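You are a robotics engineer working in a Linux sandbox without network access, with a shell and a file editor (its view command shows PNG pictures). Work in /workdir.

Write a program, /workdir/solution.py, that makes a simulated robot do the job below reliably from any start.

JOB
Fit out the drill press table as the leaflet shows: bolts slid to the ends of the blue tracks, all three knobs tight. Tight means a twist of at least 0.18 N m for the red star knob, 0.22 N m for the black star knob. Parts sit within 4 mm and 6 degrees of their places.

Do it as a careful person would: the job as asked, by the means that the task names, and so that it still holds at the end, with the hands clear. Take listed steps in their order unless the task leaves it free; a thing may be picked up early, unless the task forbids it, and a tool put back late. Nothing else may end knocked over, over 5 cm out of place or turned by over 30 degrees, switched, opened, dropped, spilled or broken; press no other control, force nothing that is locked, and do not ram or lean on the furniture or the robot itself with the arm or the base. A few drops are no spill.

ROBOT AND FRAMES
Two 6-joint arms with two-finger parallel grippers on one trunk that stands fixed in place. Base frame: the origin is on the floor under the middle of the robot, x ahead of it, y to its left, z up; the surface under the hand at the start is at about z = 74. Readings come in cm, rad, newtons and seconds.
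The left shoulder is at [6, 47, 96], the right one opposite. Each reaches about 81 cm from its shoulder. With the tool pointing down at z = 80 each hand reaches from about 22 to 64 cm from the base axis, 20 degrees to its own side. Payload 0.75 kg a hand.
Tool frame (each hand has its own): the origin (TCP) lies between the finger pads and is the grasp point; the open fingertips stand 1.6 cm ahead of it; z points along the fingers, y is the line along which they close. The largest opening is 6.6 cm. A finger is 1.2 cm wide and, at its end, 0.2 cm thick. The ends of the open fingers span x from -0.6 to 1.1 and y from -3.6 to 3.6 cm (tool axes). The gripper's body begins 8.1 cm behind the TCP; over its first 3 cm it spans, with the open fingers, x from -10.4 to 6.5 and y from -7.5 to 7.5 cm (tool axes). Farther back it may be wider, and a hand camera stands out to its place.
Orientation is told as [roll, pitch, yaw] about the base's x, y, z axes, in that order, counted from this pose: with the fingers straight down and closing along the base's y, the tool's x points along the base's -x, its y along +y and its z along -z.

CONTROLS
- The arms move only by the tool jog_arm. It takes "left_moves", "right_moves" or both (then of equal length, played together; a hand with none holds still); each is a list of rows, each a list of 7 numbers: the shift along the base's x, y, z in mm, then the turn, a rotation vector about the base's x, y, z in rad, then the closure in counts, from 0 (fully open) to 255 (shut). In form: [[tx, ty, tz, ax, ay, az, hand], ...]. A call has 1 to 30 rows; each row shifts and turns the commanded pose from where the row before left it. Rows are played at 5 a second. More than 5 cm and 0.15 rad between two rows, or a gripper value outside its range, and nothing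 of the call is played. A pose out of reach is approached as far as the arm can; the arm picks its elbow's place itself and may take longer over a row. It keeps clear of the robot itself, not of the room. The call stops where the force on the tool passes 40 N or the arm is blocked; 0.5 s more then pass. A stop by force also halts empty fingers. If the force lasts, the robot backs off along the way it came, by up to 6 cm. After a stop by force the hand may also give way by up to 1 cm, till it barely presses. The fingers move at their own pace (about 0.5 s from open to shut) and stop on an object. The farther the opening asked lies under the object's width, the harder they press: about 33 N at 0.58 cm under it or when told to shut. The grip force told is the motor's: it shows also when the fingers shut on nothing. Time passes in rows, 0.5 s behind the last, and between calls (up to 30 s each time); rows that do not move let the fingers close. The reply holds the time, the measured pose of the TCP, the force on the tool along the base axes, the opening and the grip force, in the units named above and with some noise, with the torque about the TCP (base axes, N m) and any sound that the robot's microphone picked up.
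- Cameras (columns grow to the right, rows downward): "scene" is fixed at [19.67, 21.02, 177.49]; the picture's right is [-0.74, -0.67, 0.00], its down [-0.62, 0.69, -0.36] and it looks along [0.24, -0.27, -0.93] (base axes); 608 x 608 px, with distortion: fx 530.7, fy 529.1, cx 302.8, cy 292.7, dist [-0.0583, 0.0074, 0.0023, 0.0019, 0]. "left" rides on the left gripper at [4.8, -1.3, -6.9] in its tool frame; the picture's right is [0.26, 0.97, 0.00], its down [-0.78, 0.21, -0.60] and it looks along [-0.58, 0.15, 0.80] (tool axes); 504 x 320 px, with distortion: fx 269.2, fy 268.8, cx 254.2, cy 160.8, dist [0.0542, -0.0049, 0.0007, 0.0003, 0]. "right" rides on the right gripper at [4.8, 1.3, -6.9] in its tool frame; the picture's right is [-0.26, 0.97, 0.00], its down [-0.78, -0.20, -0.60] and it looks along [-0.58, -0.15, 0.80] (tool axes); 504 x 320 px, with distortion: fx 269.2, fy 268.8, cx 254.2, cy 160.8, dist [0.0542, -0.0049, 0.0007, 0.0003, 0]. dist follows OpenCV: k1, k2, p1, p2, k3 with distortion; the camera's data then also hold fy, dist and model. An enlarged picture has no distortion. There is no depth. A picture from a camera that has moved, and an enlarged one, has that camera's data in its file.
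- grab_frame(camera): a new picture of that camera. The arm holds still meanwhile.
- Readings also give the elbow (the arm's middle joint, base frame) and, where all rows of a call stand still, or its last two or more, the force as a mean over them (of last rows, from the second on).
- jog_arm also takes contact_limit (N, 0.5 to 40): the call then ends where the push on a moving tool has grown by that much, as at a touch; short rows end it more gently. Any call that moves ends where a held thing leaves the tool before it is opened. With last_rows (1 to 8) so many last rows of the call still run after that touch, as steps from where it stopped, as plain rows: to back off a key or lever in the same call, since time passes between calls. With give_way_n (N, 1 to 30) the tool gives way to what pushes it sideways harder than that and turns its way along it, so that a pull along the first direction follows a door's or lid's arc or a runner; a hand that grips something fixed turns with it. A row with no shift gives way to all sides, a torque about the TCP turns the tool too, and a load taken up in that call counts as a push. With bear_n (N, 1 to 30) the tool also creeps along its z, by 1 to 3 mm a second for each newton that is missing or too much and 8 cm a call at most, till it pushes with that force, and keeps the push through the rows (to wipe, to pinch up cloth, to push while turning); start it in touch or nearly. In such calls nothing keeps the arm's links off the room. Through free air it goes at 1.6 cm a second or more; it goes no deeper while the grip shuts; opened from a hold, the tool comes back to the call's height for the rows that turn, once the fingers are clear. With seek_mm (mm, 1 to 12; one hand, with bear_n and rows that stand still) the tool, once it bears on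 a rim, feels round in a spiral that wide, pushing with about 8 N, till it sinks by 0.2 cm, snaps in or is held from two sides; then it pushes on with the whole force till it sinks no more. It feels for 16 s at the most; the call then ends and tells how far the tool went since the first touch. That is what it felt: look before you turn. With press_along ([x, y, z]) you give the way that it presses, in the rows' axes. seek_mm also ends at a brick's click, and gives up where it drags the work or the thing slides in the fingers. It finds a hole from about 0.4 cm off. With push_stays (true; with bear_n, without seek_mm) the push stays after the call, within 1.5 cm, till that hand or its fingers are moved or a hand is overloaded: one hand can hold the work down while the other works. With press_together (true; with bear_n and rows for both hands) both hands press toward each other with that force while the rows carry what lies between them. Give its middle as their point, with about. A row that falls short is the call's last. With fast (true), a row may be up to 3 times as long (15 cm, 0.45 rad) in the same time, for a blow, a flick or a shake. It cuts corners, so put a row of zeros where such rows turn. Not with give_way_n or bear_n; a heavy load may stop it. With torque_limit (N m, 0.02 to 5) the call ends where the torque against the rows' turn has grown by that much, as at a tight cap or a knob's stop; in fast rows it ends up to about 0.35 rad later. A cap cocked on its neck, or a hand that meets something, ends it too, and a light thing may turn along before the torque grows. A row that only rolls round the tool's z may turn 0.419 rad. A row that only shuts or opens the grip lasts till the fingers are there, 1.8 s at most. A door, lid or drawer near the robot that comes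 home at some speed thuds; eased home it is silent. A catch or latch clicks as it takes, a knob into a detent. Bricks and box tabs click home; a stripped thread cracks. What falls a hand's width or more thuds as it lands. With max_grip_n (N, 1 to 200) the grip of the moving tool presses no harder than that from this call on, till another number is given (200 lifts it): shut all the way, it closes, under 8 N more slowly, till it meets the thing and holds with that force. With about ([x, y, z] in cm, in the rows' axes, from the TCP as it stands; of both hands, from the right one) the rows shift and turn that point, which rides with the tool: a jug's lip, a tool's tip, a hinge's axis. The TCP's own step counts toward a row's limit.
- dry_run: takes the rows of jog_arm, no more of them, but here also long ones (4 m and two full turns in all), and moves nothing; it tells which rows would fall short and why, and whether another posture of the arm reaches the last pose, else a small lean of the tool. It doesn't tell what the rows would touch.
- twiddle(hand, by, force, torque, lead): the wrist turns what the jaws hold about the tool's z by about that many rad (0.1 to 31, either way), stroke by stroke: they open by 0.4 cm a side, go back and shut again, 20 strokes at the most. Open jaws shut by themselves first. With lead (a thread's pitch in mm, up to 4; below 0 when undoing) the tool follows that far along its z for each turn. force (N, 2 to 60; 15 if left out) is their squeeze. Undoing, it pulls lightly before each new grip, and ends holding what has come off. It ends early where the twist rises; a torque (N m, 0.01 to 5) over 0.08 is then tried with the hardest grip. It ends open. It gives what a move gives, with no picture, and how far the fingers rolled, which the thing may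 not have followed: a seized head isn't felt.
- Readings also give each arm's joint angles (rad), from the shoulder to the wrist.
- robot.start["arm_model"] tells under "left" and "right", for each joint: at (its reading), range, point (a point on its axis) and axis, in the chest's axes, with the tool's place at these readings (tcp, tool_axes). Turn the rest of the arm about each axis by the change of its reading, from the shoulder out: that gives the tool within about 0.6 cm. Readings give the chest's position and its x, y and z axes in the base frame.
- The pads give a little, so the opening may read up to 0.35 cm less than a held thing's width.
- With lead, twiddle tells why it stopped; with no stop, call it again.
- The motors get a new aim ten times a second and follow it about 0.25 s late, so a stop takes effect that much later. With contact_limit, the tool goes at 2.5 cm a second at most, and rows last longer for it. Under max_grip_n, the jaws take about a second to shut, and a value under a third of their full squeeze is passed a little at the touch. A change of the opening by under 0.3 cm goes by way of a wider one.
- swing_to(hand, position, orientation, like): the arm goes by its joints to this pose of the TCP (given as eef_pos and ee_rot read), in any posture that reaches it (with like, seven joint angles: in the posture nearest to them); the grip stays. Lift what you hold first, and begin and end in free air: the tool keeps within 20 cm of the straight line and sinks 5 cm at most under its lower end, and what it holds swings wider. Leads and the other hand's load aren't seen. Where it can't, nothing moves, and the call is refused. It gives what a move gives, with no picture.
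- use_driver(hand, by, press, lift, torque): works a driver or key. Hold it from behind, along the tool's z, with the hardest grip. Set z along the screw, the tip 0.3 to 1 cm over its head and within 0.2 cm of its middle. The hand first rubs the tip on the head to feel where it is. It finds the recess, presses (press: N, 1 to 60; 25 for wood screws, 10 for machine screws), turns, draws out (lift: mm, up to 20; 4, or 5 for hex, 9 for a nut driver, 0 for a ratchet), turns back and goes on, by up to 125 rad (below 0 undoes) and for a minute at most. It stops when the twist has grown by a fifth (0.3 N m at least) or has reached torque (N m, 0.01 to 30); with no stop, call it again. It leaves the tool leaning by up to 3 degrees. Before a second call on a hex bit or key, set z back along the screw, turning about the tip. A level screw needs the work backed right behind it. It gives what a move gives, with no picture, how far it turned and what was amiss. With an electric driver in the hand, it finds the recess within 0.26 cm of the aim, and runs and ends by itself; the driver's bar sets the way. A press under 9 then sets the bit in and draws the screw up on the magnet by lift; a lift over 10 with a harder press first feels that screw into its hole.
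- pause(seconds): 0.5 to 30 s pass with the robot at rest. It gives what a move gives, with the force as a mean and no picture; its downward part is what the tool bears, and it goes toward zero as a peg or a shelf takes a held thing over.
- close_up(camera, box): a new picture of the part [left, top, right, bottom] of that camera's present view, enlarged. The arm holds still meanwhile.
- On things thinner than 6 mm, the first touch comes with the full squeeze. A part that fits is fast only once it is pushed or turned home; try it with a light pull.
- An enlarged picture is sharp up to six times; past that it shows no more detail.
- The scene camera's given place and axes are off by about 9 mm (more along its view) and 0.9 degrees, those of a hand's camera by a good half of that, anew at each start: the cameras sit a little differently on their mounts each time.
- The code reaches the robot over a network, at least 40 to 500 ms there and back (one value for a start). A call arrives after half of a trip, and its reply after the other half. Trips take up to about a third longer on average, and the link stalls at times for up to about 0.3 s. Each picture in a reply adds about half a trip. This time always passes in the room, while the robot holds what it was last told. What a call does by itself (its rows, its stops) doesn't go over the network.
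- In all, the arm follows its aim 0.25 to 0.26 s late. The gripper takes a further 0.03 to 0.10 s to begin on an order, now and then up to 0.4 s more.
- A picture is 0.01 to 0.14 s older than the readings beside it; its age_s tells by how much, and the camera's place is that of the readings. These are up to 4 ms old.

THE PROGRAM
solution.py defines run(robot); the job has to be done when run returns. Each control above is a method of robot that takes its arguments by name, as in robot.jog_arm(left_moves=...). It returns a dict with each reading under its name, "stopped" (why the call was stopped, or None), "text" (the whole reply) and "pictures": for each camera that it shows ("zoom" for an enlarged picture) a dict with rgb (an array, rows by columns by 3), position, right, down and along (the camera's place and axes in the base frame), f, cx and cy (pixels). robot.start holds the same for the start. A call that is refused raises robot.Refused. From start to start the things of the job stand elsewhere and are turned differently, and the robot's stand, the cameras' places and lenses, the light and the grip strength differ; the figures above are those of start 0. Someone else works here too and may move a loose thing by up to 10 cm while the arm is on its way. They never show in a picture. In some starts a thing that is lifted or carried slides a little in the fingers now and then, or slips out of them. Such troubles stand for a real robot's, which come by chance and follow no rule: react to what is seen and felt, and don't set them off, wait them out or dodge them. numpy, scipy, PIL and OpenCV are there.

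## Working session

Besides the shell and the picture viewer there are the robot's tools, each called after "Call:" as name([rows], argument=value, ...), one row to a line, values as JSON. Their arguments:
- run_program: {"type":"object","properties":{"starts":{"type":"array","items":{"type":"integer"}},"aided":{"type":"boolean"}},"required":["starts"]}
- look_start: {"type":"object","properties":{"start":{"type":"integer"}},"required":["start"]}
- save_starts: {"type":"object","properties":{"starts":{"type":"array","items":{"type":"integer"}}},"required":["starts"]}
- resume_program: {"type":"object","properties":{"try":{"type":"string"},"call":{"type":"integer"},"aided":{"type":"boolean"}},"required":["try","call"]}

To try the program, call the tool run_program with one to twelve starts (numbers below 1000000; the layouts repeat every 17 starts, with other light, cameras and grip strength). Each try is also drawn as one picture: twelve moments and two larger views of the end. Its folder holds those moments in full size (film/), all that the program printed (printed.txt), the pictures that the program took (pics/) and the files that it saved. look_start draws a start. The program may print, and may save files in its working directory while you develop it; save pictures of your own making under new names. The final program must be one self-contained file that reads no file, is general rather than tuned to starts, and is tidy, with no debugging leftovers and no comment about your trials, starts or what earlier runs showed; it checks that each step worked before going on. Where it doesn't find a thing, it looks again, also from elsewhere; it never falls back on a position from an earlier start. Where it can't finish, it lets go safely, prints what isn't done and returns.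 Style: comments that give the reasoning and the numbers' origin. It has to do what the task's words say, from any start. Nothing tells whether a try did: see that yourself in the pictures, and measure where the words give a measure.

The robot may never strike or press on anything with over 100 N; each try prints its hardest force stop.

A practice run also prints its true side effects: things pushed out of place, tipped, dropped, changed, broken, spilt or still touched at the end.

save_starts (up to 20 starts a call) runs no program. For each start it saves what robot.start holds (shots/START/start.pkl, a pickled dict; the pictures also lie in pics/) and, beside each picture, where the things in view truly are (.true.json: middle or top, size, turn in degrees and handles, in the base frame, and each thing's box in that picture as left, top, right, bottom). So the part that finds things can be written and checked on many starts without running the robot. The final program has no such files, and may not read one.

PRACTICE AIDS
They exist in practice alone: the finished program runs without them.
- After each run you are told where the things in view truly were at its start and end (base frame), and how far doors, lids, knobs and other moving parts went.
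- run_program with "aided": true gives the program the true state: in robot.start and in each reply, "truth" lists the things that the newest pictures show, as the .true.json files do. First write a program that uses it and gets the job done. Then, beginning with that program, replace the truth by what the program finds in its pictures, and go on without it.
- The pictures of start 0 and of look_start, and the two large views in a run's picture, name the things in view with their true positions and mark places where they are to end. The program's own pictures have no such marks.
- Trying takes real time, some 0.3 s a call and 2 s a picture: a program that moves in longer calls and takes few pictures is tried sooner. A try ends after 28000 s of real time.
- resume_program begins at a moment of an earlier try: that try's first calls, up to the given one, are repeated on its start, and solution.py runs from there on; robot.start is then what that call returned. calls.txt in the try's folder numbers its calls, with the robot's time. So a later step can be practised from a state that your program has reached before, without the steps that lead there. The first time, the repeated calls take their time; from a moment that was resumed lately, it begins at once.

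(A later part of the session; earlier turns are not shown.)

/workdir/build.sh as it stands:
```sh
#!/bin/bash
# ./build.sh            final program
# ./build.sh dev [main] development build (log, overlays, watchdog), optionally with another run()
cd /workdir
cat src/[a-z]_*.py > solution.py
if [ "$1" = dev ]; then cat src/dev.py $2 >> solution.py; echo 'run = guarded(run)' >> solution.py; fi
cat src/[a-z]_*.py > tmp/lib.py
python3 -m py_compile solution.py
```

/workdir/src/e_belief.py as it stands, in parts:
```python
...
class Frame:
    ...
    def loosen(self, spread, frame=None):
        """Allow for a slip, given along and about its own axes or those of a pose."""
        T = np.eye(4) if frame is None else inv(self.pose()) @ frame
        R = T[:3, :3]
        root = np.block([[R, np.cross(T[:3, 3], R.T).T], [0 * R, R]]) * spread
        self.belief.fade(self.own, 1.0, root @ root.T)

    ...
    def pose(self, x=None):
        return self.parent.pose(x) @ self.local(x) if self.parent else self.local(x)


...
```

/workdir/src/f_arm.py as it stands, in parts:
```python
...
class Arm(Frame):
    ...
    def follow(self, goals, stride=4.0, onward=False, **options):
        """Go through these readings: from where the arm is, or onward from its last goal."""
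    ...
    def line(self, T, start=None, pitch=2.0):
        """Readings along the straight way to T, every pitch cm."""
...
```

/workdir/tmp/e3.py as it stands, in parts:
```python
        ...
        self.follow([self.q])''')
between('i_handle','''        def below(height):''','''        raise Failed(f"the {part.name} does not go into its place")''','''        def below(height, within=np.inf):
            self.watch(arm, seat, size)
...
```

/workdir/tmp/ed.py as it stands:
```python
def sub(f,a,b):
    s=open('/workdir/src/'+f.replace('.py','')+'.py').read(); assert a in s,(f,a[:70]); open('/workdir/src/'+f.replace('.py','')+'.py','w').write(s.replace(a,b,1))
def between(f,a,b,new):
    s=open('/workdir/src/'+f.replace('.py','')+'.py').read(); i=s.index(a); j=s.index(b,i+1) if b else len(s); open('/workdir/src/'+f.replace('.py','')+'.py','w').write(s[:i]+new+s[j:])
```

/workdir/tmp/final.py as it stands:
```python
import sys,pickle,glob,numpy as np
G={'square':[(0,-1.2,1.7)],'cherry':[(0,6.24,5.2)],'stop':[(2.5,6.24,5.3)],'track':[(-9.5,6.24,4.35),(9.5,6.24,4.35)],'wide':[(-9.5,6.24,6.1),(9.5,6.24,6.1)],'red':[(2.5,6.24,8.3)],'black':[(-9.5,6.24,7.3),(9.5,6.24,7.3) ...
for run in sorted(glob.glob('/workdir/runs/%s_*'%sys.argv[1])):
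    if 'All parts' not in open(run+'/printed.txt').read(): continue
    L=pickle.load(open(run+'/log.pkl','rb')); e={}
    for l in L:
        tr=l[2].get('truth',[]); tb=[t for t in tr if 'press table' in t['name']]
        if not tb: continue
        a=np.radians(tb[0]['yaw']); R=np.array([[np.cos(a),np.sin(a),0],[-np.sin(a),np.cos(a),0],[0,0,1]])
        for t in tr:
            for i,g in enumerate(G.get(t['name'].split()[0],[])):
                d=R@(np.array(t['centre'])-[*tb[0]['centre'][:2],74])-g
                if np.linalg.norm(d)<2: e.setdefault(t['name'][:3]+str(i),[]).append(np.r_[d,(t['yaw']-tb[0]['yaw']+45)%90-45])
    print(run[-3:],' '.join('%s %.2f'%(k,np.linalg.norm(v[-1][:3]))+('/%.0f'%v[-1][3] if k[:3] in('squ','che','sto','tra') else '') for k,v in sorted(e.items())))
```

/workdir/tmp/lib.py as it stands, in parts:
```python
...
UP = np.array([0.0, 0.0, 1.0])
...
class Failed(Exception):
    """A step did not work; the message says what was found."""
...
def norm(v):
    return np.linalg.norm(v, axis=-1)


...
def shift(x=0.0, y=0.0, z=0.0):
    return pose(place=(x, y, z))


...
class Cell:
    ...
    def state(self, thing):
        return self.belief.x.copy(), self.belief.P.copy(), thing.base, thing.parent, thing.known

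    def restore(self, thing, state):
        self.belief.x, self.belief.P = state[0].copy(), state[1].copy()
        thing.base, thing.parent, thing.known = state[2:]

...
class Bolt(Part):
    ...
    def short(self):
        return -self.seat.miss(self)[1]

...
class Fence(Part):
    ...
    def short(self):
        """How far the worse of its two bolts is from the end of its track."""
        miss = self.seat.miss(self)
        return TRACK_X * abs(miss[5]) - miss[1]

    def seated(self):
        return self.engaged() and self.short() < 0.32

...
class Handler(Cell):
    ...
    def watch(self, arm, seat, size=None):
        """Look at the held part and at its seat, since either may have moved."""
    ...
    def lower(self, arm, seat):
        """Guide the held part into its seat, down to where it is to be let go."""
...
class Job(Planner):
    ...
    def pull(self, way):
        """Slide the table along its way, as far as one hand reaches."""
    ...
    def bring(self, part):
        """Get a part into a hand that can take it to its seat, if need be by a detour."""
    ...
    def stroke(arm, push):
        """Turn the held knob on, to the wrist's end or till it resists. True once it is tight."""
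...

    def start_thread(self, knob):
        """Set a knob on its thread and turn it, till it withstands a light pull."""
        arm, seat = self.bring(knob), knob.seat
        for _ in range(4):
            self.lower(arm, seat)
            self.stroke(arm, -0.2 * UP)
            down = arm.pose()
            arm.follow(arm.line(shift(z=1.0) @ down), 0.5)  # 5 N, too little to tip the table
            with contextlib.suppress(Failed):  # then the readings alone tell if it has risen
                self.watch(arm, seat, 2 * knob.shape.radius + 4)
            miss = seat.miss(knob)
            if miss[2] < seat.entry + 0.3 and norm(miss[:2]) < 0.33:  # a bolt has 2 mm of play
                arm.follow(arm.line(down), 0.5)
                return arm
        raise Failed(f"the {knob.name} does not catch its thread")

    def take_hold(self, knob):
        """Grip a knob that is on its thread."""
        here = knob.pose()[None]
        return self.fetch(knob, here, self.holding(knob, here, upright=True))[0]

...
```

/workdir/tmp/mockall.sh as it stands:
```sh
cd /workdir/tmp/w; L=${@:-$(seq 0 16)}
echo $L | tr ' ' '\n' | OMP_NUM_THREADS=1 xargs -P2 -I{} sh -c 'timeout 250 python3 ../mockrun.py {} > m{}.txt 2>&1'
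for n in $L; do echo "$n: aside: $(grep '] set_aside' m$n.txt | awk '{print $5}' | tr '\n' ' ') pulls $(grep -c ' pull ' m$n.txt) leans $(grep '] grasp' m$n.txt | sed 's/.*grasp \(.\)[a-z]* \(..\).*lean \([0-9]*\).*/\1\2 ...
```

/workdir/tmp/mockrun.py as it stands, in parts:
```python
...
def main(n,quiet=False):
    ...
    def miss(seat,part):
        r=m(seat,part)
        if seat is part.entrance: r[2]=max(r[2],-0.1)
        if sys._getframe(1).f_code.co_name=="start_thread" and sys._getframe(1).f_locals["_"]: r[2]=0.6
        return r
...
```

```bash
cd /workdir && cat > tmp/e4.py <<'E'
from ed import *
between('k_job','''    def start_thread(''','''    def take_hold(''','''    def caught(self, arm):
        """Whether the held knob stays down on its thread under a light pull."""
        knob, seat, down = arm.held, arm.held.seat, arm.pose()
        arm.follow(arm.line(shift(z=0.8) @ down), 0.5)
        # The table may rise with it. That counts as the hand's error, and is forgotten again.
        before = self.state(knob)
        arm.loosen([0.15, 0.15, 0.3, 0.01, 0.01, 0.003])
        with contextlib.suppress(Failed):  # then the readings alone have to tell
            self.watch(arm, seat, 2 * knob.shape.radius + 8)
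        miss = seat.miss(knob)
        self.restore(knob, before)
        if miss[2] > seat.entry + 0.3 or norm(miss[:2]) > 0.38:  # a bolt has 2 mm of play
            return False
        arm.follow(arm.line(down), 0.5)
        return True

    def start_thread(self, knob):
        arm = self.bring(knob)
        for _ in range(4):
            self.lower(arm, knob.seat)
            self.stroke(arm, -0.2 * UP)
            if self.caught(arm):
                return arm
        raise Failed(f"the {knob.name} does not catch its thread")

''')
sub('i_handle','self.short() < 0.32','self.short() < 0.29')
E
PYTHONPATH=tmp python3 tmp/e4.py && sed -i 's/f_code.co_name=="start_thread" and sys._getframe(1).f_locals\["_"\]/f_code.co_name=="caught" and sys._getframe(2).f_locals.get("_",1)/' tmp/mockrun.py && ./build.sh dev && bash tmp/mockall.sh 2 9 | cut -c1-250;  grep -h "Trying" tmp/w/m{2,9}.txt; cat tmp/t3.py | head -30
```

```text
2: aside: block knob knob knob  pulls 1 leans lst0 lbl0 lta0 lbo18 lbo0 lbo25 lbo0 lin0 lfe0 lwa36 rwa0 lbl0 rbl18 lbl0 lst0 rre0 lre0   end; pictures
9: aside: bel bel bel knob knob  pulls 1 leans lin0 rta25 rbo10 lbo18 lbo10 rbo0 rbo0 lin0 lfe0 rwa0 lwa10 rwa0 rbl0 lbl0 rbl0 lst0 rre0 lre0   end; pictures
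import sys; sys.path[:0]=['/workdir/tmp']
from redo import *
job,name,a,k=load('/workdir/runs/017_start41/s0000_survey.pkl')
oc=S.Cell.search
def search(self,eye,survey,things,support=None):
    was=[t.known for t in things]
    oc(self,eye,survey,things,support)
    b=self.belief; sd=np.sqrt(abs(np.diag(b.P)))
    if was!=[t.known for t in things]:
        print('FOUND',[t.name for t,w in zip(things,was) if t.known and not w], 'cam',b.x[job.camera.own]*[1,1,1,1e3,1e3,1e3],sd[job.camera.own]*[1,1,1,1e3,1e3,1e3], np.linalg.eigvalsh(b.P).min())
        print('    ',S.errs(job))
S.Cell.search=lambda s,e,v,th,su=None:[search(s,e,v,[t],su) for t in th]
of=S.Cell.fit
def fit(self,p,t,*a,**k):
    r=of(self,p,t,*a,**k); b=self.belief
    if r and t.name!='fingers': print('fit',t.name,S.Dev.seen[-1],b.x[job.camera.own]*[1,1,1,1e3,1e3,1e3],S.errs(job),np.linalg.eigvalsh(b.P).min())
    return r
S.Cell.fit=fit
try: job.survey()
except BaseException as e: print(repr(e))
```

```bash
cd /workdir && ./build.sh dev && wc -l solution.py src/*.py
```

```text
  2574 solution.py
   121 src/a_base.py
   155 src/b_solid.py
   123 src/c_parts.py
   212 src/d_edges.py
   164 src/dev.py
   174 src/e_belief.py
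    28 src/exp13.py
    21 src/exp14.py
    23 src/exp15.py
    65 src/exp6.py
    22 src/exp7.py
    25 src/exp8.py
    34 src/exp9.py
   324 src/f_arm.py
    85 src/g_search.py
   268 src/h_cell.py
   337 src/i_handle.py
   160 src/j_plan.py
   450 src/k_job.py
  5365 total
```

Call:
run_program(starts=[212,215,213,208,216,239,219,227,229,73,71,68], aided=true)

```text
start 212: the program ran to its end; ended at 1922 s after 1000 calls; force stops 0; side effects: none; picture: runs/022_start212/film.png
truly, at the start (base frame, cm): drill press table middle [44.1, 12.9, 75.2], turned 121.0 degrees; square insert middle [36.0, 35.0, 74.7], turned 175.0 degrees; cherry fence middle [55.5, 36.7, 76.8], turned -3.0 degrees; stop block middle [48.1, 53.7, 75.9], turned -165.0 degrees; track bolt middle [57.4, -8.8, 77.2], turned -92.0 degrees; wide washer middle [57.0, -18.8, 76.3], turned -92.0 degrees; track bolt middle [57.2, -13.8, 77.2], turned -92.0 degrees; wide washer middle [56.8, -23.8, 76.3], turned -92.0 degrees; red star knob middle [49.5, -37.2, 75.1], turned 137.0 degrees; black star knob middle [39.0, -14.7, 75.1], turned -146.0 degrees; black star knob middle [47.4, -23.3, 75.1], turned 49.0 degrees; hardware board middle [57.1, -16.3, 75.1], turned -92.0 degrees; fence leaflet middle [74.3, 2.6, 87.3], turned -84.0 degrees
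truly, at the end (base frame, cm): drill press table middle [36.8, 1.8, 75.2], turned 113.0 degrees; square insert middle [37.9, 2.3, 75.7], turned 113.0 degrees; cherry fence middle [31.1, -0.6, 79.2], turned 113.0 degrees; stop block middle [30.1, 1.8, 79.3], turned -66.0 degrees; wide washer middle [27.3, 8.2, 80.1], turned -21.0 degrees; wide washer middle [34.9, -9.3, 80.1], turned -78.0 degrees; red star knob middle [30.1, 1.7, 82.3], turned 106.0 degrees; black star knob middle [27.3, 8.1, 81.3], turned -169.0 degrees; black star knob middle [34.8, -9.3, 81.3], turned 24.0 degrees; maple tool handle middle [49.5, -81.2, 80.5], turned -90.0 degrees; ebony tool handle middle [49.5, -86.8, 80.5], turned -90.0 degrees; drying board middle [49.5, -84.0, 74.8], turned -90.0 degrees; padauk tool handle middle [49.5, -92.4, 80.5], turned -90.0 degrees
Trying again: the left camera does not show its fingers.
Trying again: the table is not where it was.
Trying again: the washer is not where it was.
Trying again: the fence has slid back.
All parts are in place and the knobs are tight.
end; pictures 232 cpu 166 real 1828

start 215: the program ran to its end; ended at 1555 s after 772 calls; force stops 0; side effects: none; picture: runs/022_start215/film.png
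truly, at the start (base frame, cm): drill press table middle [47.6, 1.9, 75.2], turned -166.0 degrees; square insert middle [38.9, 35.0, 74.7], turned 10.0 degrees; cherry fence middle [51.6, 22.6, 76.8], turned -162.0 degrees; stop block middle [57.4, 33.2, 75.9], turned 73.0 degrees; track bolt middle [47.6, -25.1, 77.2], turned -88.0 degrees; wide washer middle [47.9, -35.1, 76.3], turned -88.0 degrees; track bolt middle [47.7, -30.1, 77.2], turned -88.0 degrees; wide washer middle [48.1, -40.1, 76.3], turned -88.0 degrees; red star knob middle [61.9, -18.9, 75.1], turned -167.0 degrees; black star knob middle [30.4, -36.3, 75.1], turned 97.0 degrees; black star knob middle [38.1, -38.0, 75.1], turned 53.0 degrees; hardware board middle [47.8, -32.6, 75.1], turned -88.0 degrees
truly, at the end (base frame, cm): drill press table middle [39.0, -9.0, 75.2], turned -164.0 degrees; square insert middle [38.7, -7.8, 75.7], turned -164.0 degrees; cherry fence middle [40.7, -15.1, 79.2], turned -164.0 degrees; stop block middle [38.4, -15.8, 79.3], turned 17.0 degrees; wide washer middle [49.9, -12.4, 80.1], turned -2.0 degrees; wide washer middle [31.6, -17.7, 80.1], turned -41.0 degrees; red star knob middle [38.3, -15.8, 82.3], turned 45.0 degrees; black star knob middle [49.9, -12.3, 81.3], turned 43.0 degrees; black star knob middle [31.7, -17.7, 81.3], turned 109.0 degrees; oak tool handle middle [49.5, -85.6, 80.5], turned -90.0 degrees; maple tool handle middle [49.5, -91.2, 80.5], turned -90.0 degrees; ebony tool handle middle [49.5, -96.8, 80.5], turned -90.0 degrees
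Trying again: the fence has slid back.
All parts are in place and the knobs are tight.
end; pictures 178 cpu 115 real 1502

start 213: the program ran to its end; ended at 1212 s after 673 calls; force stops 0; side effects: none; picture: runs/022_start213/film.png
truly, at the start (base frame, cm): drill press table middle [45.0, 3.9, 75.2], turned 58.0 degrees; square insert middle [32.8, 25.8, 74.7], turned 72.0 degrees; cherry fence middle [53.4, 27.5, 76.8], turned -5.0 degrees; stop block middle [55.0, 41.9, 75.9], turned 5.0 degrees; track bolt middle [55.9, -18.5, 77.2], turned -91.0 degrees; wide washer middle [55.6, -28.5, 76.3], turned -91.0 degrees; track bolt middle [55.8, -23.5, 77.2], turned -91.0 degrees; wide washer middle [55.5, -33.5, 76.3], turned -91.0 degrees; red star knob middle [39.0, -27.3, 75.1], turned -67.0 degrees; black star knob middle [45.9, -29.6, 75.1], turned -5.0 degrees; black star knob middle [44.4, -39.9, 75.1], turned 148.0 degrees; hardware board middle [55.7, -26.0, 75.1], turned -91.0 degrees
truly, at the end (base frame, cm): drill press table middle [37.9, 7.5, 75.2], turned 57.0 degrees; square insert middle [38.9, 6.8, 75.7], turned 57.0 degrees; cherry fence middle [32.6, 10.8, 79.2], turned 57.0 degrees; stop block middle [55.0, 41.9, 75.9], turned 5.0 degrees; track bolt middle [37.7, 18.8, 78.3], turned -122.0 degrees; wide washer middle [37.7, 18.9, 80.1], turned 67.0 degrees; track bolt middle [27.5, 2.8, 78.3], turned -122.0 degrees; wide washer middle [55.5, -33.5, 76.3], turned -91.0 degrees; red star knob middle [39.0, -27.3, 75.1], turned -67.0 degrees; black star knob middle [45.9, -29.6, 75.1], turned -5.0 degrees; black star knob middle [44.4, -39.9, 75.1], turned 148.0 degrees; oak tool handle middle [49.5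, -85.6, 80.5], turned -90.0 degrees; maple tool handle middle [49.5, -91.2, 80.5], turned -90.0 degrees
Trying again: the fence is not where it was.
Trying again: the fence is not where it was.
Trying again: the washer does not sit in its place.
Trying again: the washer could not be gripped.
Trying again: the washer could not be gripped.
Trying again: the washer could not be gripped.
Trying again: the washer could not be gripped.
Trying again: the washer could not be gripped.
Trying again: the washer could not be gripped.
Giving up: the washer could not be gripped.
Not done: washer, washer, black knob, black knob, stop block, red knob
end; pictures 169 cpu 120 real 935

start 208: the program ran to its end; ended at 2047 s after 880 calls; force stops 0; side effects: none; picture: runs/022_start208/film.png
truly, at the start (base frame, cm): drill press table middle [53.7, 12.9, 75.2], turned 99.0 degrees; square insert middle [39.8, 46.6, 74.7], turned -169.0 degrees; cherry fence middle [47.3, 33.9, 76.8], turned -7.0 degrees; stop block middle [56.2, 52.2, 75.9], turned -62.0 degrees; track bolt middle [51.0, -9.2, 77.2], turned -94.0 degrees; wide washer middle [50.3, -19.2, 76.3], turned -94.0 degrees; track bolt middle [50.6, -14.2, 77.2], turned -94.0 degrees; wide washer middle [49.9, -24.1, 76.3], turned -94.0 degrees; red star knob middle [62.1, -23.9, 75.1], turned 44.0 degrees; black star knob middle [31.5, -23.2, 75.1], turned -90.0 degrees; black star knob middle [35.7, -32.1, 75.1], turned 33.0 degrees; hardware board middle [50.4, -16.7, 75.1], turned -94.0 degrees
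truly, at the end (base frame, cm): drill press table middle [33.3, 5.2, 75.2], turned 98.0 degrees; square insert middle [34.5, 5.3, 75.7], turned 99.0 degrees; cherry fence middle [27.3, 4.3, 79.2], turned 99.0 degrees; stop block middle [26.8, 6.8, 79.3], turned -81.0 degrees; wide washer middle [25.8, 13.6, 80.1], turned -1.0 degrees; wide washer middle [28.7, -5.1, 80.1], turned -67.0 degrees; red star knob middle [26.9, 6.7, 82.3], turned -54.0 degrees; black star knob middle [25.8, 13.7, 81.3], turned -115.0 degrees; black star knob middle [28.6, -5.1, 81.3], turned 5.0 degrees; oak tool handle middle [49.5, -75.6, 80.5], turned -90.0 degrees; maple tool handle middle [49.5, -81.2, 80.5], turned -90.0 degrees; ebony tool handle middle [49.5, -86.8, 80.5], turned -90.0 degrees; drying board middle [49.5, -84.0, 74.8], turned -90.0 degrees; padauk tool handle middle [49.5, -92.4, 80.5], turned -90.0 degrees
Trying again: the black knob is not where it was.
Trying again: the black knob is not where it was.
All parts are in place and the knobs are tight.
end; pictures 211 cpu 136 real 1846

start 216: the program ran to its end; ended at 1799 s after 1117 calls; force stops 0; side effects: none; picture: runs/022_start216/film.png
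truly, at the start (base frame, cm): drill press table middle [51.6, -2.5, 75.2], turned 178.0 degrees; square insert middle [46.6, 21.3, 74.7], turned -99.0 degrees; cherry fence middle [62.1, 26.9, 76.8], turned 81.0 degrees; stop block middle [32.0, 23.7, 75.9], turned 47.0 degrees; track bolt middle [57.2, -20.6, 77.2], turned -64.0 degrees; wide washer middle [61.6, -29.7, 76.3], turned -64.0 degrees; track bolt middle [59.4, -25.1, 77.2], turned -64.0 degrees; wide washer middle [63.7, -34.2, 76.3], turned -64.0 degrees; black star knob middle [45.1, -43.3, 75.1], turned 93.0 degrees; black star knob middle [45.8, -23.2, 75.1], turned 176.0 degrees; oak tool handle middle [49.5, -85.6, 80.5], turned -90.0 degrees; maple tool handle middle [49.5, -91.2, 80.5], turned -90.0 degrees; ebony tool handle middle [49.5, -96.8, 80.5], turned -90.0 degrees; drying board middle [49.5, -94.0, 74.8], turned -90.0 degrees
truly, at the end (base frame, cm): drill press table middle [38.3, -8.6, 75.2], turned 180.0 degrees; square insert middle [38.3, -7.4, 75.7], turned -90.0 degrees; cherry fence middle [33.5, -15.1, 79.2], turned 136.0 degrees; stop block middle [32.0, 23.7, 75.9], turned 47.0 degrees; track bolt middle [47.7, -14.9, 78.3], turned 1.0 degrees; wide washer middle [61.5, -29.7, 76.3], turned -64.0 degrees; track bolt middle [28.7, -14.8, 78.3], turned 0.0 degrees; wide washer middle [63.7, -34.2, 76.3], turned -64.0 degrees; red star knob middle [31.2, -22.9, 75.1], turned 175.0 degrees; black star knob middle [45.1, -43.3, 75.1], turned 93.0 degrees; black star knob middle [45.8, -23.2, 75.1], turned 176.0 degrees; oak tool handle middle [49.5, -85.6, 80.5], turned -90.0 degrees; maple tool handle middle [49.5, -91.2, 80.5], turned -90.0 degrees
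Trying again: the fence is not where it was.
Trying again: the fence is not where it was.
Trying again: the fence is not where it was.
Trying again: the fence is not where it was.
Trying again: the fence is not where it was.
Trying again: the fence is not to be seen.
Trying again: the fence is not to be seen.
Trying again: the fence is not to be seen.
Trying again: the fence is not to be seen.
Trying again: the fence is not to be seen.
KeyboardInterrupt('too many failures') at run:2563 run:2404 do:2389 attempt:2383 print:2550
end; pictures 540 cpu 467 real 1651

start 239: the program ran to its end; ended at 1878 s after 865 calls; force stops 6, the hardest at 40 N; side effects: none; picture: runs/022_start239/film.png
truly, at the start (base frame, cm): drill press table middle [45.1, 10.4, 75.2], turned 169.0 degrees; square insert middle [53.2, 28.5, 74.7], turned 107.0 degrees; cherry fence middle [38.7, 37.9, 76.8], turned -86.0 degrees; stop block middle [54.7, 37.3, 75.9], turned 148.0 degrees; track bolt middle [48.4, -19.2, 77.2], turned -88.0 degrees; wide washer middle [48.8, -29.2, 76.3], turned -88.0 degrees; track bolt middle [48.6, -24.2, 77.2], turned -88.0 degrees; wide washer middle [48.9, -34.2, 76.3], turned -88.0 degrees; red star knob middle [61.7, -34.3, 75.1], turned 94.0 degrees; black star knob middle [29.5, -15.7, 75.1], turned -152.0 degrees; black star knob middle [37.6, -17.5, 75.1], turned -134.0 degrees; hardware board middle [48.7, -26.7, 75.1], turned -88.0 degrees
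truly, at the end (base frame, cm): drill press table middle [36.8, -5.1, 75.2], turned 171.0 degrees; square insert middle [37.0, -3.9, 75.7], turned -8.0 degrees; cherry fence middle [35.9, -11.3, 79.2], turned 171.0 degrees; stop block middle [33.5, -10.9, 79.3], turned -9.0 degrees; wide washer middle [26.5, -9.9, 80.1], turned -48.0 degrees; wide washer middle [45.3, -12.7, 80.1], turned -55.0 degrees; red star knob middle [33.5, -10.9, 82.3], turned 91.0 degrees; black star knob middle [26.5, -9.8, 81.3], turned 147.0 degrees; black star knob middle [45.3, -12.6, 81.3], turned 177.0 degrees; oak tool handle middle [49.5, -85.6, 80.5], turned -90.0 degrees; maple tool handle middle [49.5, -91.2, 80.5], turned -90.0 degrees
Trying again: the insert does not sit in its place.
Trying again: the insert is not where it was.
Trying again: the washer does not sit in its place.
All parts are in place and the knobs are tight.
end; pictures 202 cpu 127 real 1796

start 219: the program ran to its end; ended at 1696 s after 810 calls; force stops 0; side effects: none; picture: runs/022_start219/film.png
truly, at the start (base frame, cm): drill press table middle [51.4, -2.2, 75.2], turned -47.0 degrees; square insert middle [33.9, 40.5, 74.7], turned -90.0 degrees; cherry fence middle [54.9, 22.5, 76.8], turned 167.0 degrees; stop block middle [48.4, 38.5, 75.9], turned 125.0 degrees; track bolt middle [57.7, -24.9, 77.2], turned -99.0 degrees; wide washer middle [56.2, -34.8, 76.3], turned -99.0 degrees; track bolt middle [57.0, -29.8, 77.2], turned -99.0 degrees; wide washer middle [55.5, -39.7, 76.3], turned -99.0 degrees; red star knob middle [44.5, -24.2, 75.1], turned 177.0 degrees; black star knob middle [65.8, -49.6, 75.1], turned -145.0 degrees; black star knob middle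 [47.1, -44.3, 75.1], turned 81.0 degrees; hardware board middle [56.6, -32.3, 75.1], turned -99.0 degrees
truly, at the end (base frame, cm): drill press table middle [40.5, -11.3, 75.2], turned -49.0 degrees; square insert middle [39.6, -12.1, 75.7], turned -139.0 degrees; cherry fence middle [45.3, -7.2, 79.2], turned -49.0 degrees; stop block middle [46.9, -9.1, 79.3], turned -49.0 degrees; wide washer middle [39.1, 0.0, 80.1], turned -59.0 degrees; wide washer middle [51.4, -14.4, 80.1], turned -71.0 degrees; red star knob middle [46.9, -9.1, 82.3], turned 166.0 degrees; black star knob middle [51.4, -14.4, 81.3], turned -141.0 degrees; black star knob middle [39.0, 0.0, 81.3], turned 35.0 degrees; oak tool handle middle [49.5, -90.6, 80.5], turned -90.0 degrees; maple tool handle middle [49.5, -96.2, 80.5], turned -90.0 degrees
All parts are in place and the knobs are tight.
end; pictures 188 cpu 111 real 1631

start 227: the program ran to its end; ended at 1978 s after 841 calls; force stops 0; side effects: none; picture: runs/022_start227/film.png
truly, at the start (base frame, cm): drill press table middle [48.7, 13.2, 75.2], turned -171.0 degrees; square insert middle [26.5, 24.0, 74.7], turned 61.0 degrees; cherry fence middle [46.7, 32.4, 76.8], turned -174.0 degrees; stop block middle [40.2, 47.8, 75.9], turned 146.0 degrees; track bolt middle [56.6, -3.9, 77.2], turned -118.0 degrees; wide washer middle [52.0, -12.7, 76.3], turned -118.0 degrees; track bolt middle [54.3, -8.3, 77.2], turned -118.0 degrees; wide washer middle [49.7, -17.2, 76.3], turned -118.0 degrees; red star knob middle [26.7, -13.4, 75.1], turned 18.0 degrees; black star knob middle [31.8, -20.8, 75.1], turned -21.0 degrees; black star knob middle [46.4, -30.4, 75.1], turned -98.0 degrees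; hardware board middle [53.2, -10.5, 75.1], turned -118.0 degrees; fence leaflet middle [76.1, 13.9, 87.3], turned -88.0 degrees
truly, at the end (base frame, cm): drill press table middle [34.8, 12.1, 75.2], turned -170.0 degrees; square insert middle [34.6, 13.2, 75.7], turned 10.0 degrees; cherry fence middle [35.8, 5.9, 79.2], turned -170.0 degrees; stop block middle [33.5, 5.4, 79.3], turned 10.0 degrees; wide washer middle [45.2, 7.6, 80.1], turned -42.0 degrees; wide washer middle [26.5, 4.3, 80.1], turned -64.0 degrees; red star knob middle [33.4, 5.5, 82.3], turned 164.0 degrees; black star knob middle [45.2, 7.6, 81.3], turned 82.0 degrees; black star knob middle [26.5, 4.3, 81.3], turned -80.0 degrees; oak tool handle middle [44.5, -70.6, 80.5], turned -90.0 degrees; maple tool handle middle [44.5, -76.2, 80.5], turned -90.0 degrees; ebony tool handle middle [44.5, -81.8, 80.5], turned -90.0 degrees; drying board middle [44.5, -79.0, 74.8], turned -90.0 degrees; padauk tool handle middle [44.5, -87.4, 80.5], turned -90.0 degrees
All parts are in place and the knobs are tight.
end; pictures 194 cpu 118 real 1718

start 229: the program ran to its end; ended at 1800 s after 861 calls; force stops 0; side effects: none; picture: runs/022_start229/film.png
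truly, at the start (base frame, cm): drill press table middle [44.1, 12.9, 75.2], turned 121.0 degrees; square insert middle [36.0, 35.0, 74.7], turned 175.0 degrees; cherry fence middle [55.5, 36.7, 76.8], turned -3.0 degrees; stop block middle [48.1, 53.7, 75.9], turned -165.0 degrees; track bolt middle [57.4, -8.8, 77.2], turned -92.0 degrees; wide washer middle [57.0, -18.8, 76.3], turned -92.0 degrees; track bolt middle [57.2, -13.8, 77.2], turned -92.0 degrees; wide washer middle [56.8, -23.8, 76.3], turned -92.0 degrees; red star knob middle [49.5, -37.2, 75.1], turned 137.0 degrees; black star knob middle [39.0, -14.7, 75.1], turned -146.0 degrees; black star knob middle [47.4, -23.3, 75.1], turned 49.0 degrees; hardware board middle [57.1, -16.3, 75.1], turned -92.0 degrees; fence leaflet middle [74.3, 2.6, 87.3], turned -84.0 degrees
truly, at the end (base frame, cm): drill press table middle [34.3, 1.0, 75.2], turned 108.0 degrees; square insert middle [35.4, 1.4, 75.7], turned 109.0 degrees; cherry fence middle [28.3, -1.0, 79.2], turned 109.0 degrees; stop block middle [27.4, 1.4, 79.3], turned -71.0 degrees; wide washer middle [25.3, 8.1, 80.1], turned -39.0 degrees; wide washer middle [31.4, -9.9, 80.1], turned -73.0 degrees; red star knob middle [27.5, 1.4, 82.3], turned 144.0 degrees; black star knob middle [25.3, 8.1, 81.3], turned -178.0 degrees; black star knob middle [31.4, -9.9, 81.3], turned 13.0 degrees; maple tool handle middle [49.5, -81.2, 80.5], turned -90.0 degrees; ebony tool handle middle [49.5, -86.8, 80.5], turned -90.0 degrees; drying board middle [49.5, -84.0, 74.8], turned -90.0 degrees; padauk tool handle middle [49.5, -92.4, 80.5], turned -90.0 degrees
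Trying again: the fence is not where it was.
Trying again: the table is not where it was.
All parts are in place and the knobs are tight.
end; pictures 211 cpu 133 real 1636

start 73: the program ran to its end; ended at 220 s after 111 calls; force stops 0; side effects: none; picture: runs/022_start73/film.png
truly, at the start (base frame, cm): drill press table middle [55.0, -4.1, 75.2], turned -94.0 degrees; square insert middle [50.4, 34.4, 74.7], turned -140.0 degrees; cherry fence middle [41.4, 18.0, 76.8], turned -8.0 degrees; stop block middle [60.4, 21.7, 75.9], turned -163.0 degrees; track bolt middle [46.6, -23.3, 77.2], turned -90.0 degrees; wide washer middle [46.7, -33.3, 76.3], turned -90.0 degrees; track bolt middle [46.7, -28.3, 77.2], turned -90.0 degrees; wide washer middle [46.7, -38.3, 76.3], turned -90.0 degrees; red star knob middle [36.0, -9.6, 75.1], turned -38.0 degrees; black star knob middle [38.1, -40.7, 75.1], turned 111.0 degrees; black star knob middle [44.9, -44.6, 75.1], turned 6.0 degrees; hardware board middle [46.7, -30.8, 75.1], turned -90.0 degrees
truly, at the end (base frame, cm): drill press table middle [55.0, -4.1, 75.2], turned -94.0 degrees; square insert middle [50.4, 34.4, 74.7], turned -140.0 degrees; cherry fence middle [41.4, 18.0, 76.8], turned -8.0 degrees; stop block middle [60.4, 21.7, 75.9], turned -163.0 degrees; track bolt middle [46.6, -23.3, 77.2], turned -90.0 degrees; wide washer middle [46.7, -33.3, 76.3], turned -90.0 degrees; wide washer middle [46.7, -38.3, 76.3], turned -90.0 degrees; red star knob middle [36.0, -9.6, 75.1], turned -38.0 degrees; black star knob middle [38.1, -40.7, 75.1], turned 111.0 degrees; black star knob middle [44.9, -44.6, 75.1], turned 6.0 degrees; oak tool handle middle [49.5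, -90.6, 80.5], turned -90.0 degrees; maple tool handle middle [49.5, -96.2, 80.5], turned -90.0 degrees
Trying again: there is no place for the table where the hands reach all its seats.
Trying again: there is no place for the table where the hands reach all its seats.
Trying again: there is no place for the table where the hands reach all its seats.
Trying again: there is no place for the table where the hands reach all its seats.
Trying again: there is no place for the table where the hands reach all its seats.
Trying again: there is no place for the table where the hands reach all its seats.
Trying again: there is no place for the table where the hands reach all its seats.
Giving up: there is no place for the table where the hands reach all its seats.
Not done: bolt, bolt, insert, fence, washer, washer, black knob, black knob, stop block, red knob
end; pictures 50 cpu 62 real 281

start 71: the program ran to its end; ended at 1713 s after 858 calls; force stops 0; side effects: none; picture: runs/022_start71/film.png
truly, at the start (base frame, cm): drill press table middle [47.8, 10.3, 75.2], turned -109.0 degrees; square insert middle [36.5, 49.5, 74.7], turned 48.0 degrees; cherry fence middle [54.6, 34.8, 76.8], turned -165.0 degrees; stop block middle [51.7, 47.0, 75.9], turned 110.0 degrees; track bolt middle [52.5, -10.5, 77.2], turned -90.0 degrees; wide washer middle [52.5, -20.5, 76.3], turned -90.0 degrees; track bolt middle [52.5, -15.5, 77.2], turned -90.0 degrees; wide washer middle [52.5, -25.5, 76.3], turned -90.0 degrees; red star knob middle [43.5, -28.8, 75.1], turned -26.0 degrees; black star knob middle [69.5, -23.9, 75.1], turned 111.0 degrees; black star knob middle [31.0, -17.9, 75.1], turned -41.0 degrees; hardware board middle [52.5,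 -18.0, 75.1], turned -90.0 degrees
truly, at the end (base frame, cm): drill press table middle [37.2, 9.5, 75.2], turned -108.0 degrees; square insert middle [36.0, 9.8, 75.7], turned -18.0 degrees; cherry fence middle [42.9, 7.7, 79.2], turned -106.0 degrees; stop block middle [42.1, 5.4, 79.3], turned 74.0 degrees; wide washer middle [45.5, 16.8, 80.1], turned -159.0 degrees; wide washer middle [40.2, -1.4, 80.1], turned -120.0 degrees; red star knob middle [42.1, 5.4, 82.3], turned -10.0 degrees; black star knob middle [40.2, -1.4, 81.3], turned -172.0 degrees; black star knob middle [45.6, 16.8, 81.3], turned -81.0 degrees; oak tool handle middle [49.5, -75.6, 80.5], turned -90.0 degrees; maple tool handle middle [49.5, -81.2, 80.5], turned -90.0 degrees; ebony tool handle middle [49.5, -86.8, 80.5], turned -90.0 degrees; drying board middle [49.5, -84.0, 74.8], turned -90.0 degrees; padauk tool handle middle [49.5, -92.4, 80.5], turned -90.0 degrees
Trying again: the insert is not where it was.
Trying again: the fence is not where it was.
All parts are in place and the knobs are tight.
end; pictures 206 cpu 137 real 1609

start 68: the program ran to its end; ended at 1603 s after 952 calls; force stops 0; side effects: none; picture: runs/022_start68/film.png
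truly, at the start (base frame, cm): drill press table middle [50.6, 2.0, 75.2], turned 98.0 degrees; square insert middle [49.4, 42.8, 74.7], turned -101.0 degrees; cherry fence middle [52.8, 25.4, 76.8], turned 1.0 degrees; stop block middle [35.6, 36.5, 75.9], turned -108.0 degrees; track bolt middle [43.7, -24.2, 77.2], turned -73.0 degrees; wide washer middle [46.7, -33.7, 76.3], turned -73.0 degrees; track bolt middle [45.2, -28.9, 77.2], turned -73.0 degrees; wide washer middle [48.1, -38.5, 76.3], turned -73.0 degrees; red star knob middle [71.1, -31.0, 75.1], turned 85.0 degrees; black star knob middle [55.3, -27.5, 75.1], turned 0.0 degrees; black star knob middle [33.1, -37.7, 75.1], turned -88.0 degrees; hardware board middle [45.9, -31.3, 75.1], turned -73.0 degrees
truly, at the end (base frame, cm): drill press table middle [33.6, -5.6, 75.2], turned 99.0 degrees; square insert middle [34.8, -5.5, 75.7], turned 99.0 degrees; cherry fence middle [52.8, 19.9, 76.0], turned 1.0 degrees; stop block middle [35.6, 36.5, 75.9], turned -108.0 degrees; track bolt middle [26.0, 2.8, 78.3], turned -82.0 degrees; wide washer middle [46.7, -33.7, 76.3], turned -73.0 degrees; track bolt middle [28.9, -16.0, 78.3], turned -81.0 degrees; wide washer middle [48.1, -38.5, 76.3], turned -73.0 degrees; red star knob middle [71.1, -31.0, 75.1], turned 85.0 degrees; black star knob middle [55.3, -27.5, 75.1], turned 0.0 degrees; black star knob middle [33.1, -37.7, 75.1], turned -88.0 degrees; oak tool handle middle [49.5, -85.6, 80.5], turned -90.0 degrees; maple tool handle middle [49.5, -91.2, 80.5], turned -90.0 degrees; ebony tool handle middle [49.5, -96.8, 80.5], turned -90.0 degrees
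Trying again: the fence is not where it was.
Trying again: the fence is not to be seen.
Trying again: the fence is not to be seen.
Trying again: the fence is not to be seen.
Trying again: the fence is not to be seen.
Trying again: the fence is not where it was.
Trying again: the fence is not to be seen.
Giving up: the fence is not to be seen.
Not done: fence, washer, washer, black knob, black knob, stop block, red knob
end; pictures 480 cpu 413 real 1485
```

```bash
cd /workdir && ls runs | tail -30 && python3 tmp/final.py 022 2>&1 | tail -20
```

```text
018_start61
018_start62
018_start64
018_start65
018_start66
018_start67
019_start100
019_start68
019_start69
019_start71
019_start72
019_start73
019_start74
019_start75
019_start80
019_start81
019_start83
019_start90
022_start208
022_start212
022_start213
022_start215
022_start216
022_start219
022_start227
022_start229
022_start239
022_start68
022_start71
022_start73
208 bla0 0.16 bla1 0.04 che0 0.18/1 red0 0.17 squ0 0.07/1 sto0 0.03/1 tra0 0.17/-4 tra1 0.07/-6 wid0 0.26 wid1 0.14
212 bla0 0.09 bla1 0.04 che0 0.06/0 red0 0.04 squ0 0.03/0 sto0 0.14/1 tra0 0.10/-6 tra1 0.07/-6 wid0 0.16 wid1 0.10
215 bla0 0.09 bla1 0.14 che0 0.10/0 red0 0.11 squ0 0.06/0 sto0 0.14/1 tra0 0.05/-4 tra1 0.16/-6 wid0 0.05 wid1 0.08
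219 bla0 0.04 bla1 0.05 che0 0.09/0 red0 0.05 squ0 0.01/0 sto0 0.05/0 tra0 0.07/-6 tra1 0.07/-6 wid0 0.13 wid1 0.05
227 bla0 0.04 bla1 0.03 che0 0.10/0 red0 0.03 squ0 0.08/0 sto0 0.14/0 tra0 0.06/-6 tra1 0.06/-6 wid0 0.04 wid1 0.03
229 bla0 0.12 bla1 0.13 che0 0.10/1 red0 0.11 squ0 0.05/1 sto0 0.20/1 tra0 0.13/-5 tra1 0.14/-5 wid0 0.12 wid1 0.13
239 bla0 0.18 bla1 0.06 che0 0.08/0 red0 0.15 squ0 0.02/1 sto0 0.15/0 tra0 0.18/-6 tra1 0.08/-5 wid0 0.11 wid1 0.14
t71 bla0 0.51 bla1 0.06 che0 0.27/2 red0 0.33 squ0 0.09/0 sto0 0.33/2 tra0 0.51/-6 tra1 0.08/-5 wid0 0.60 wid1 0.06
```

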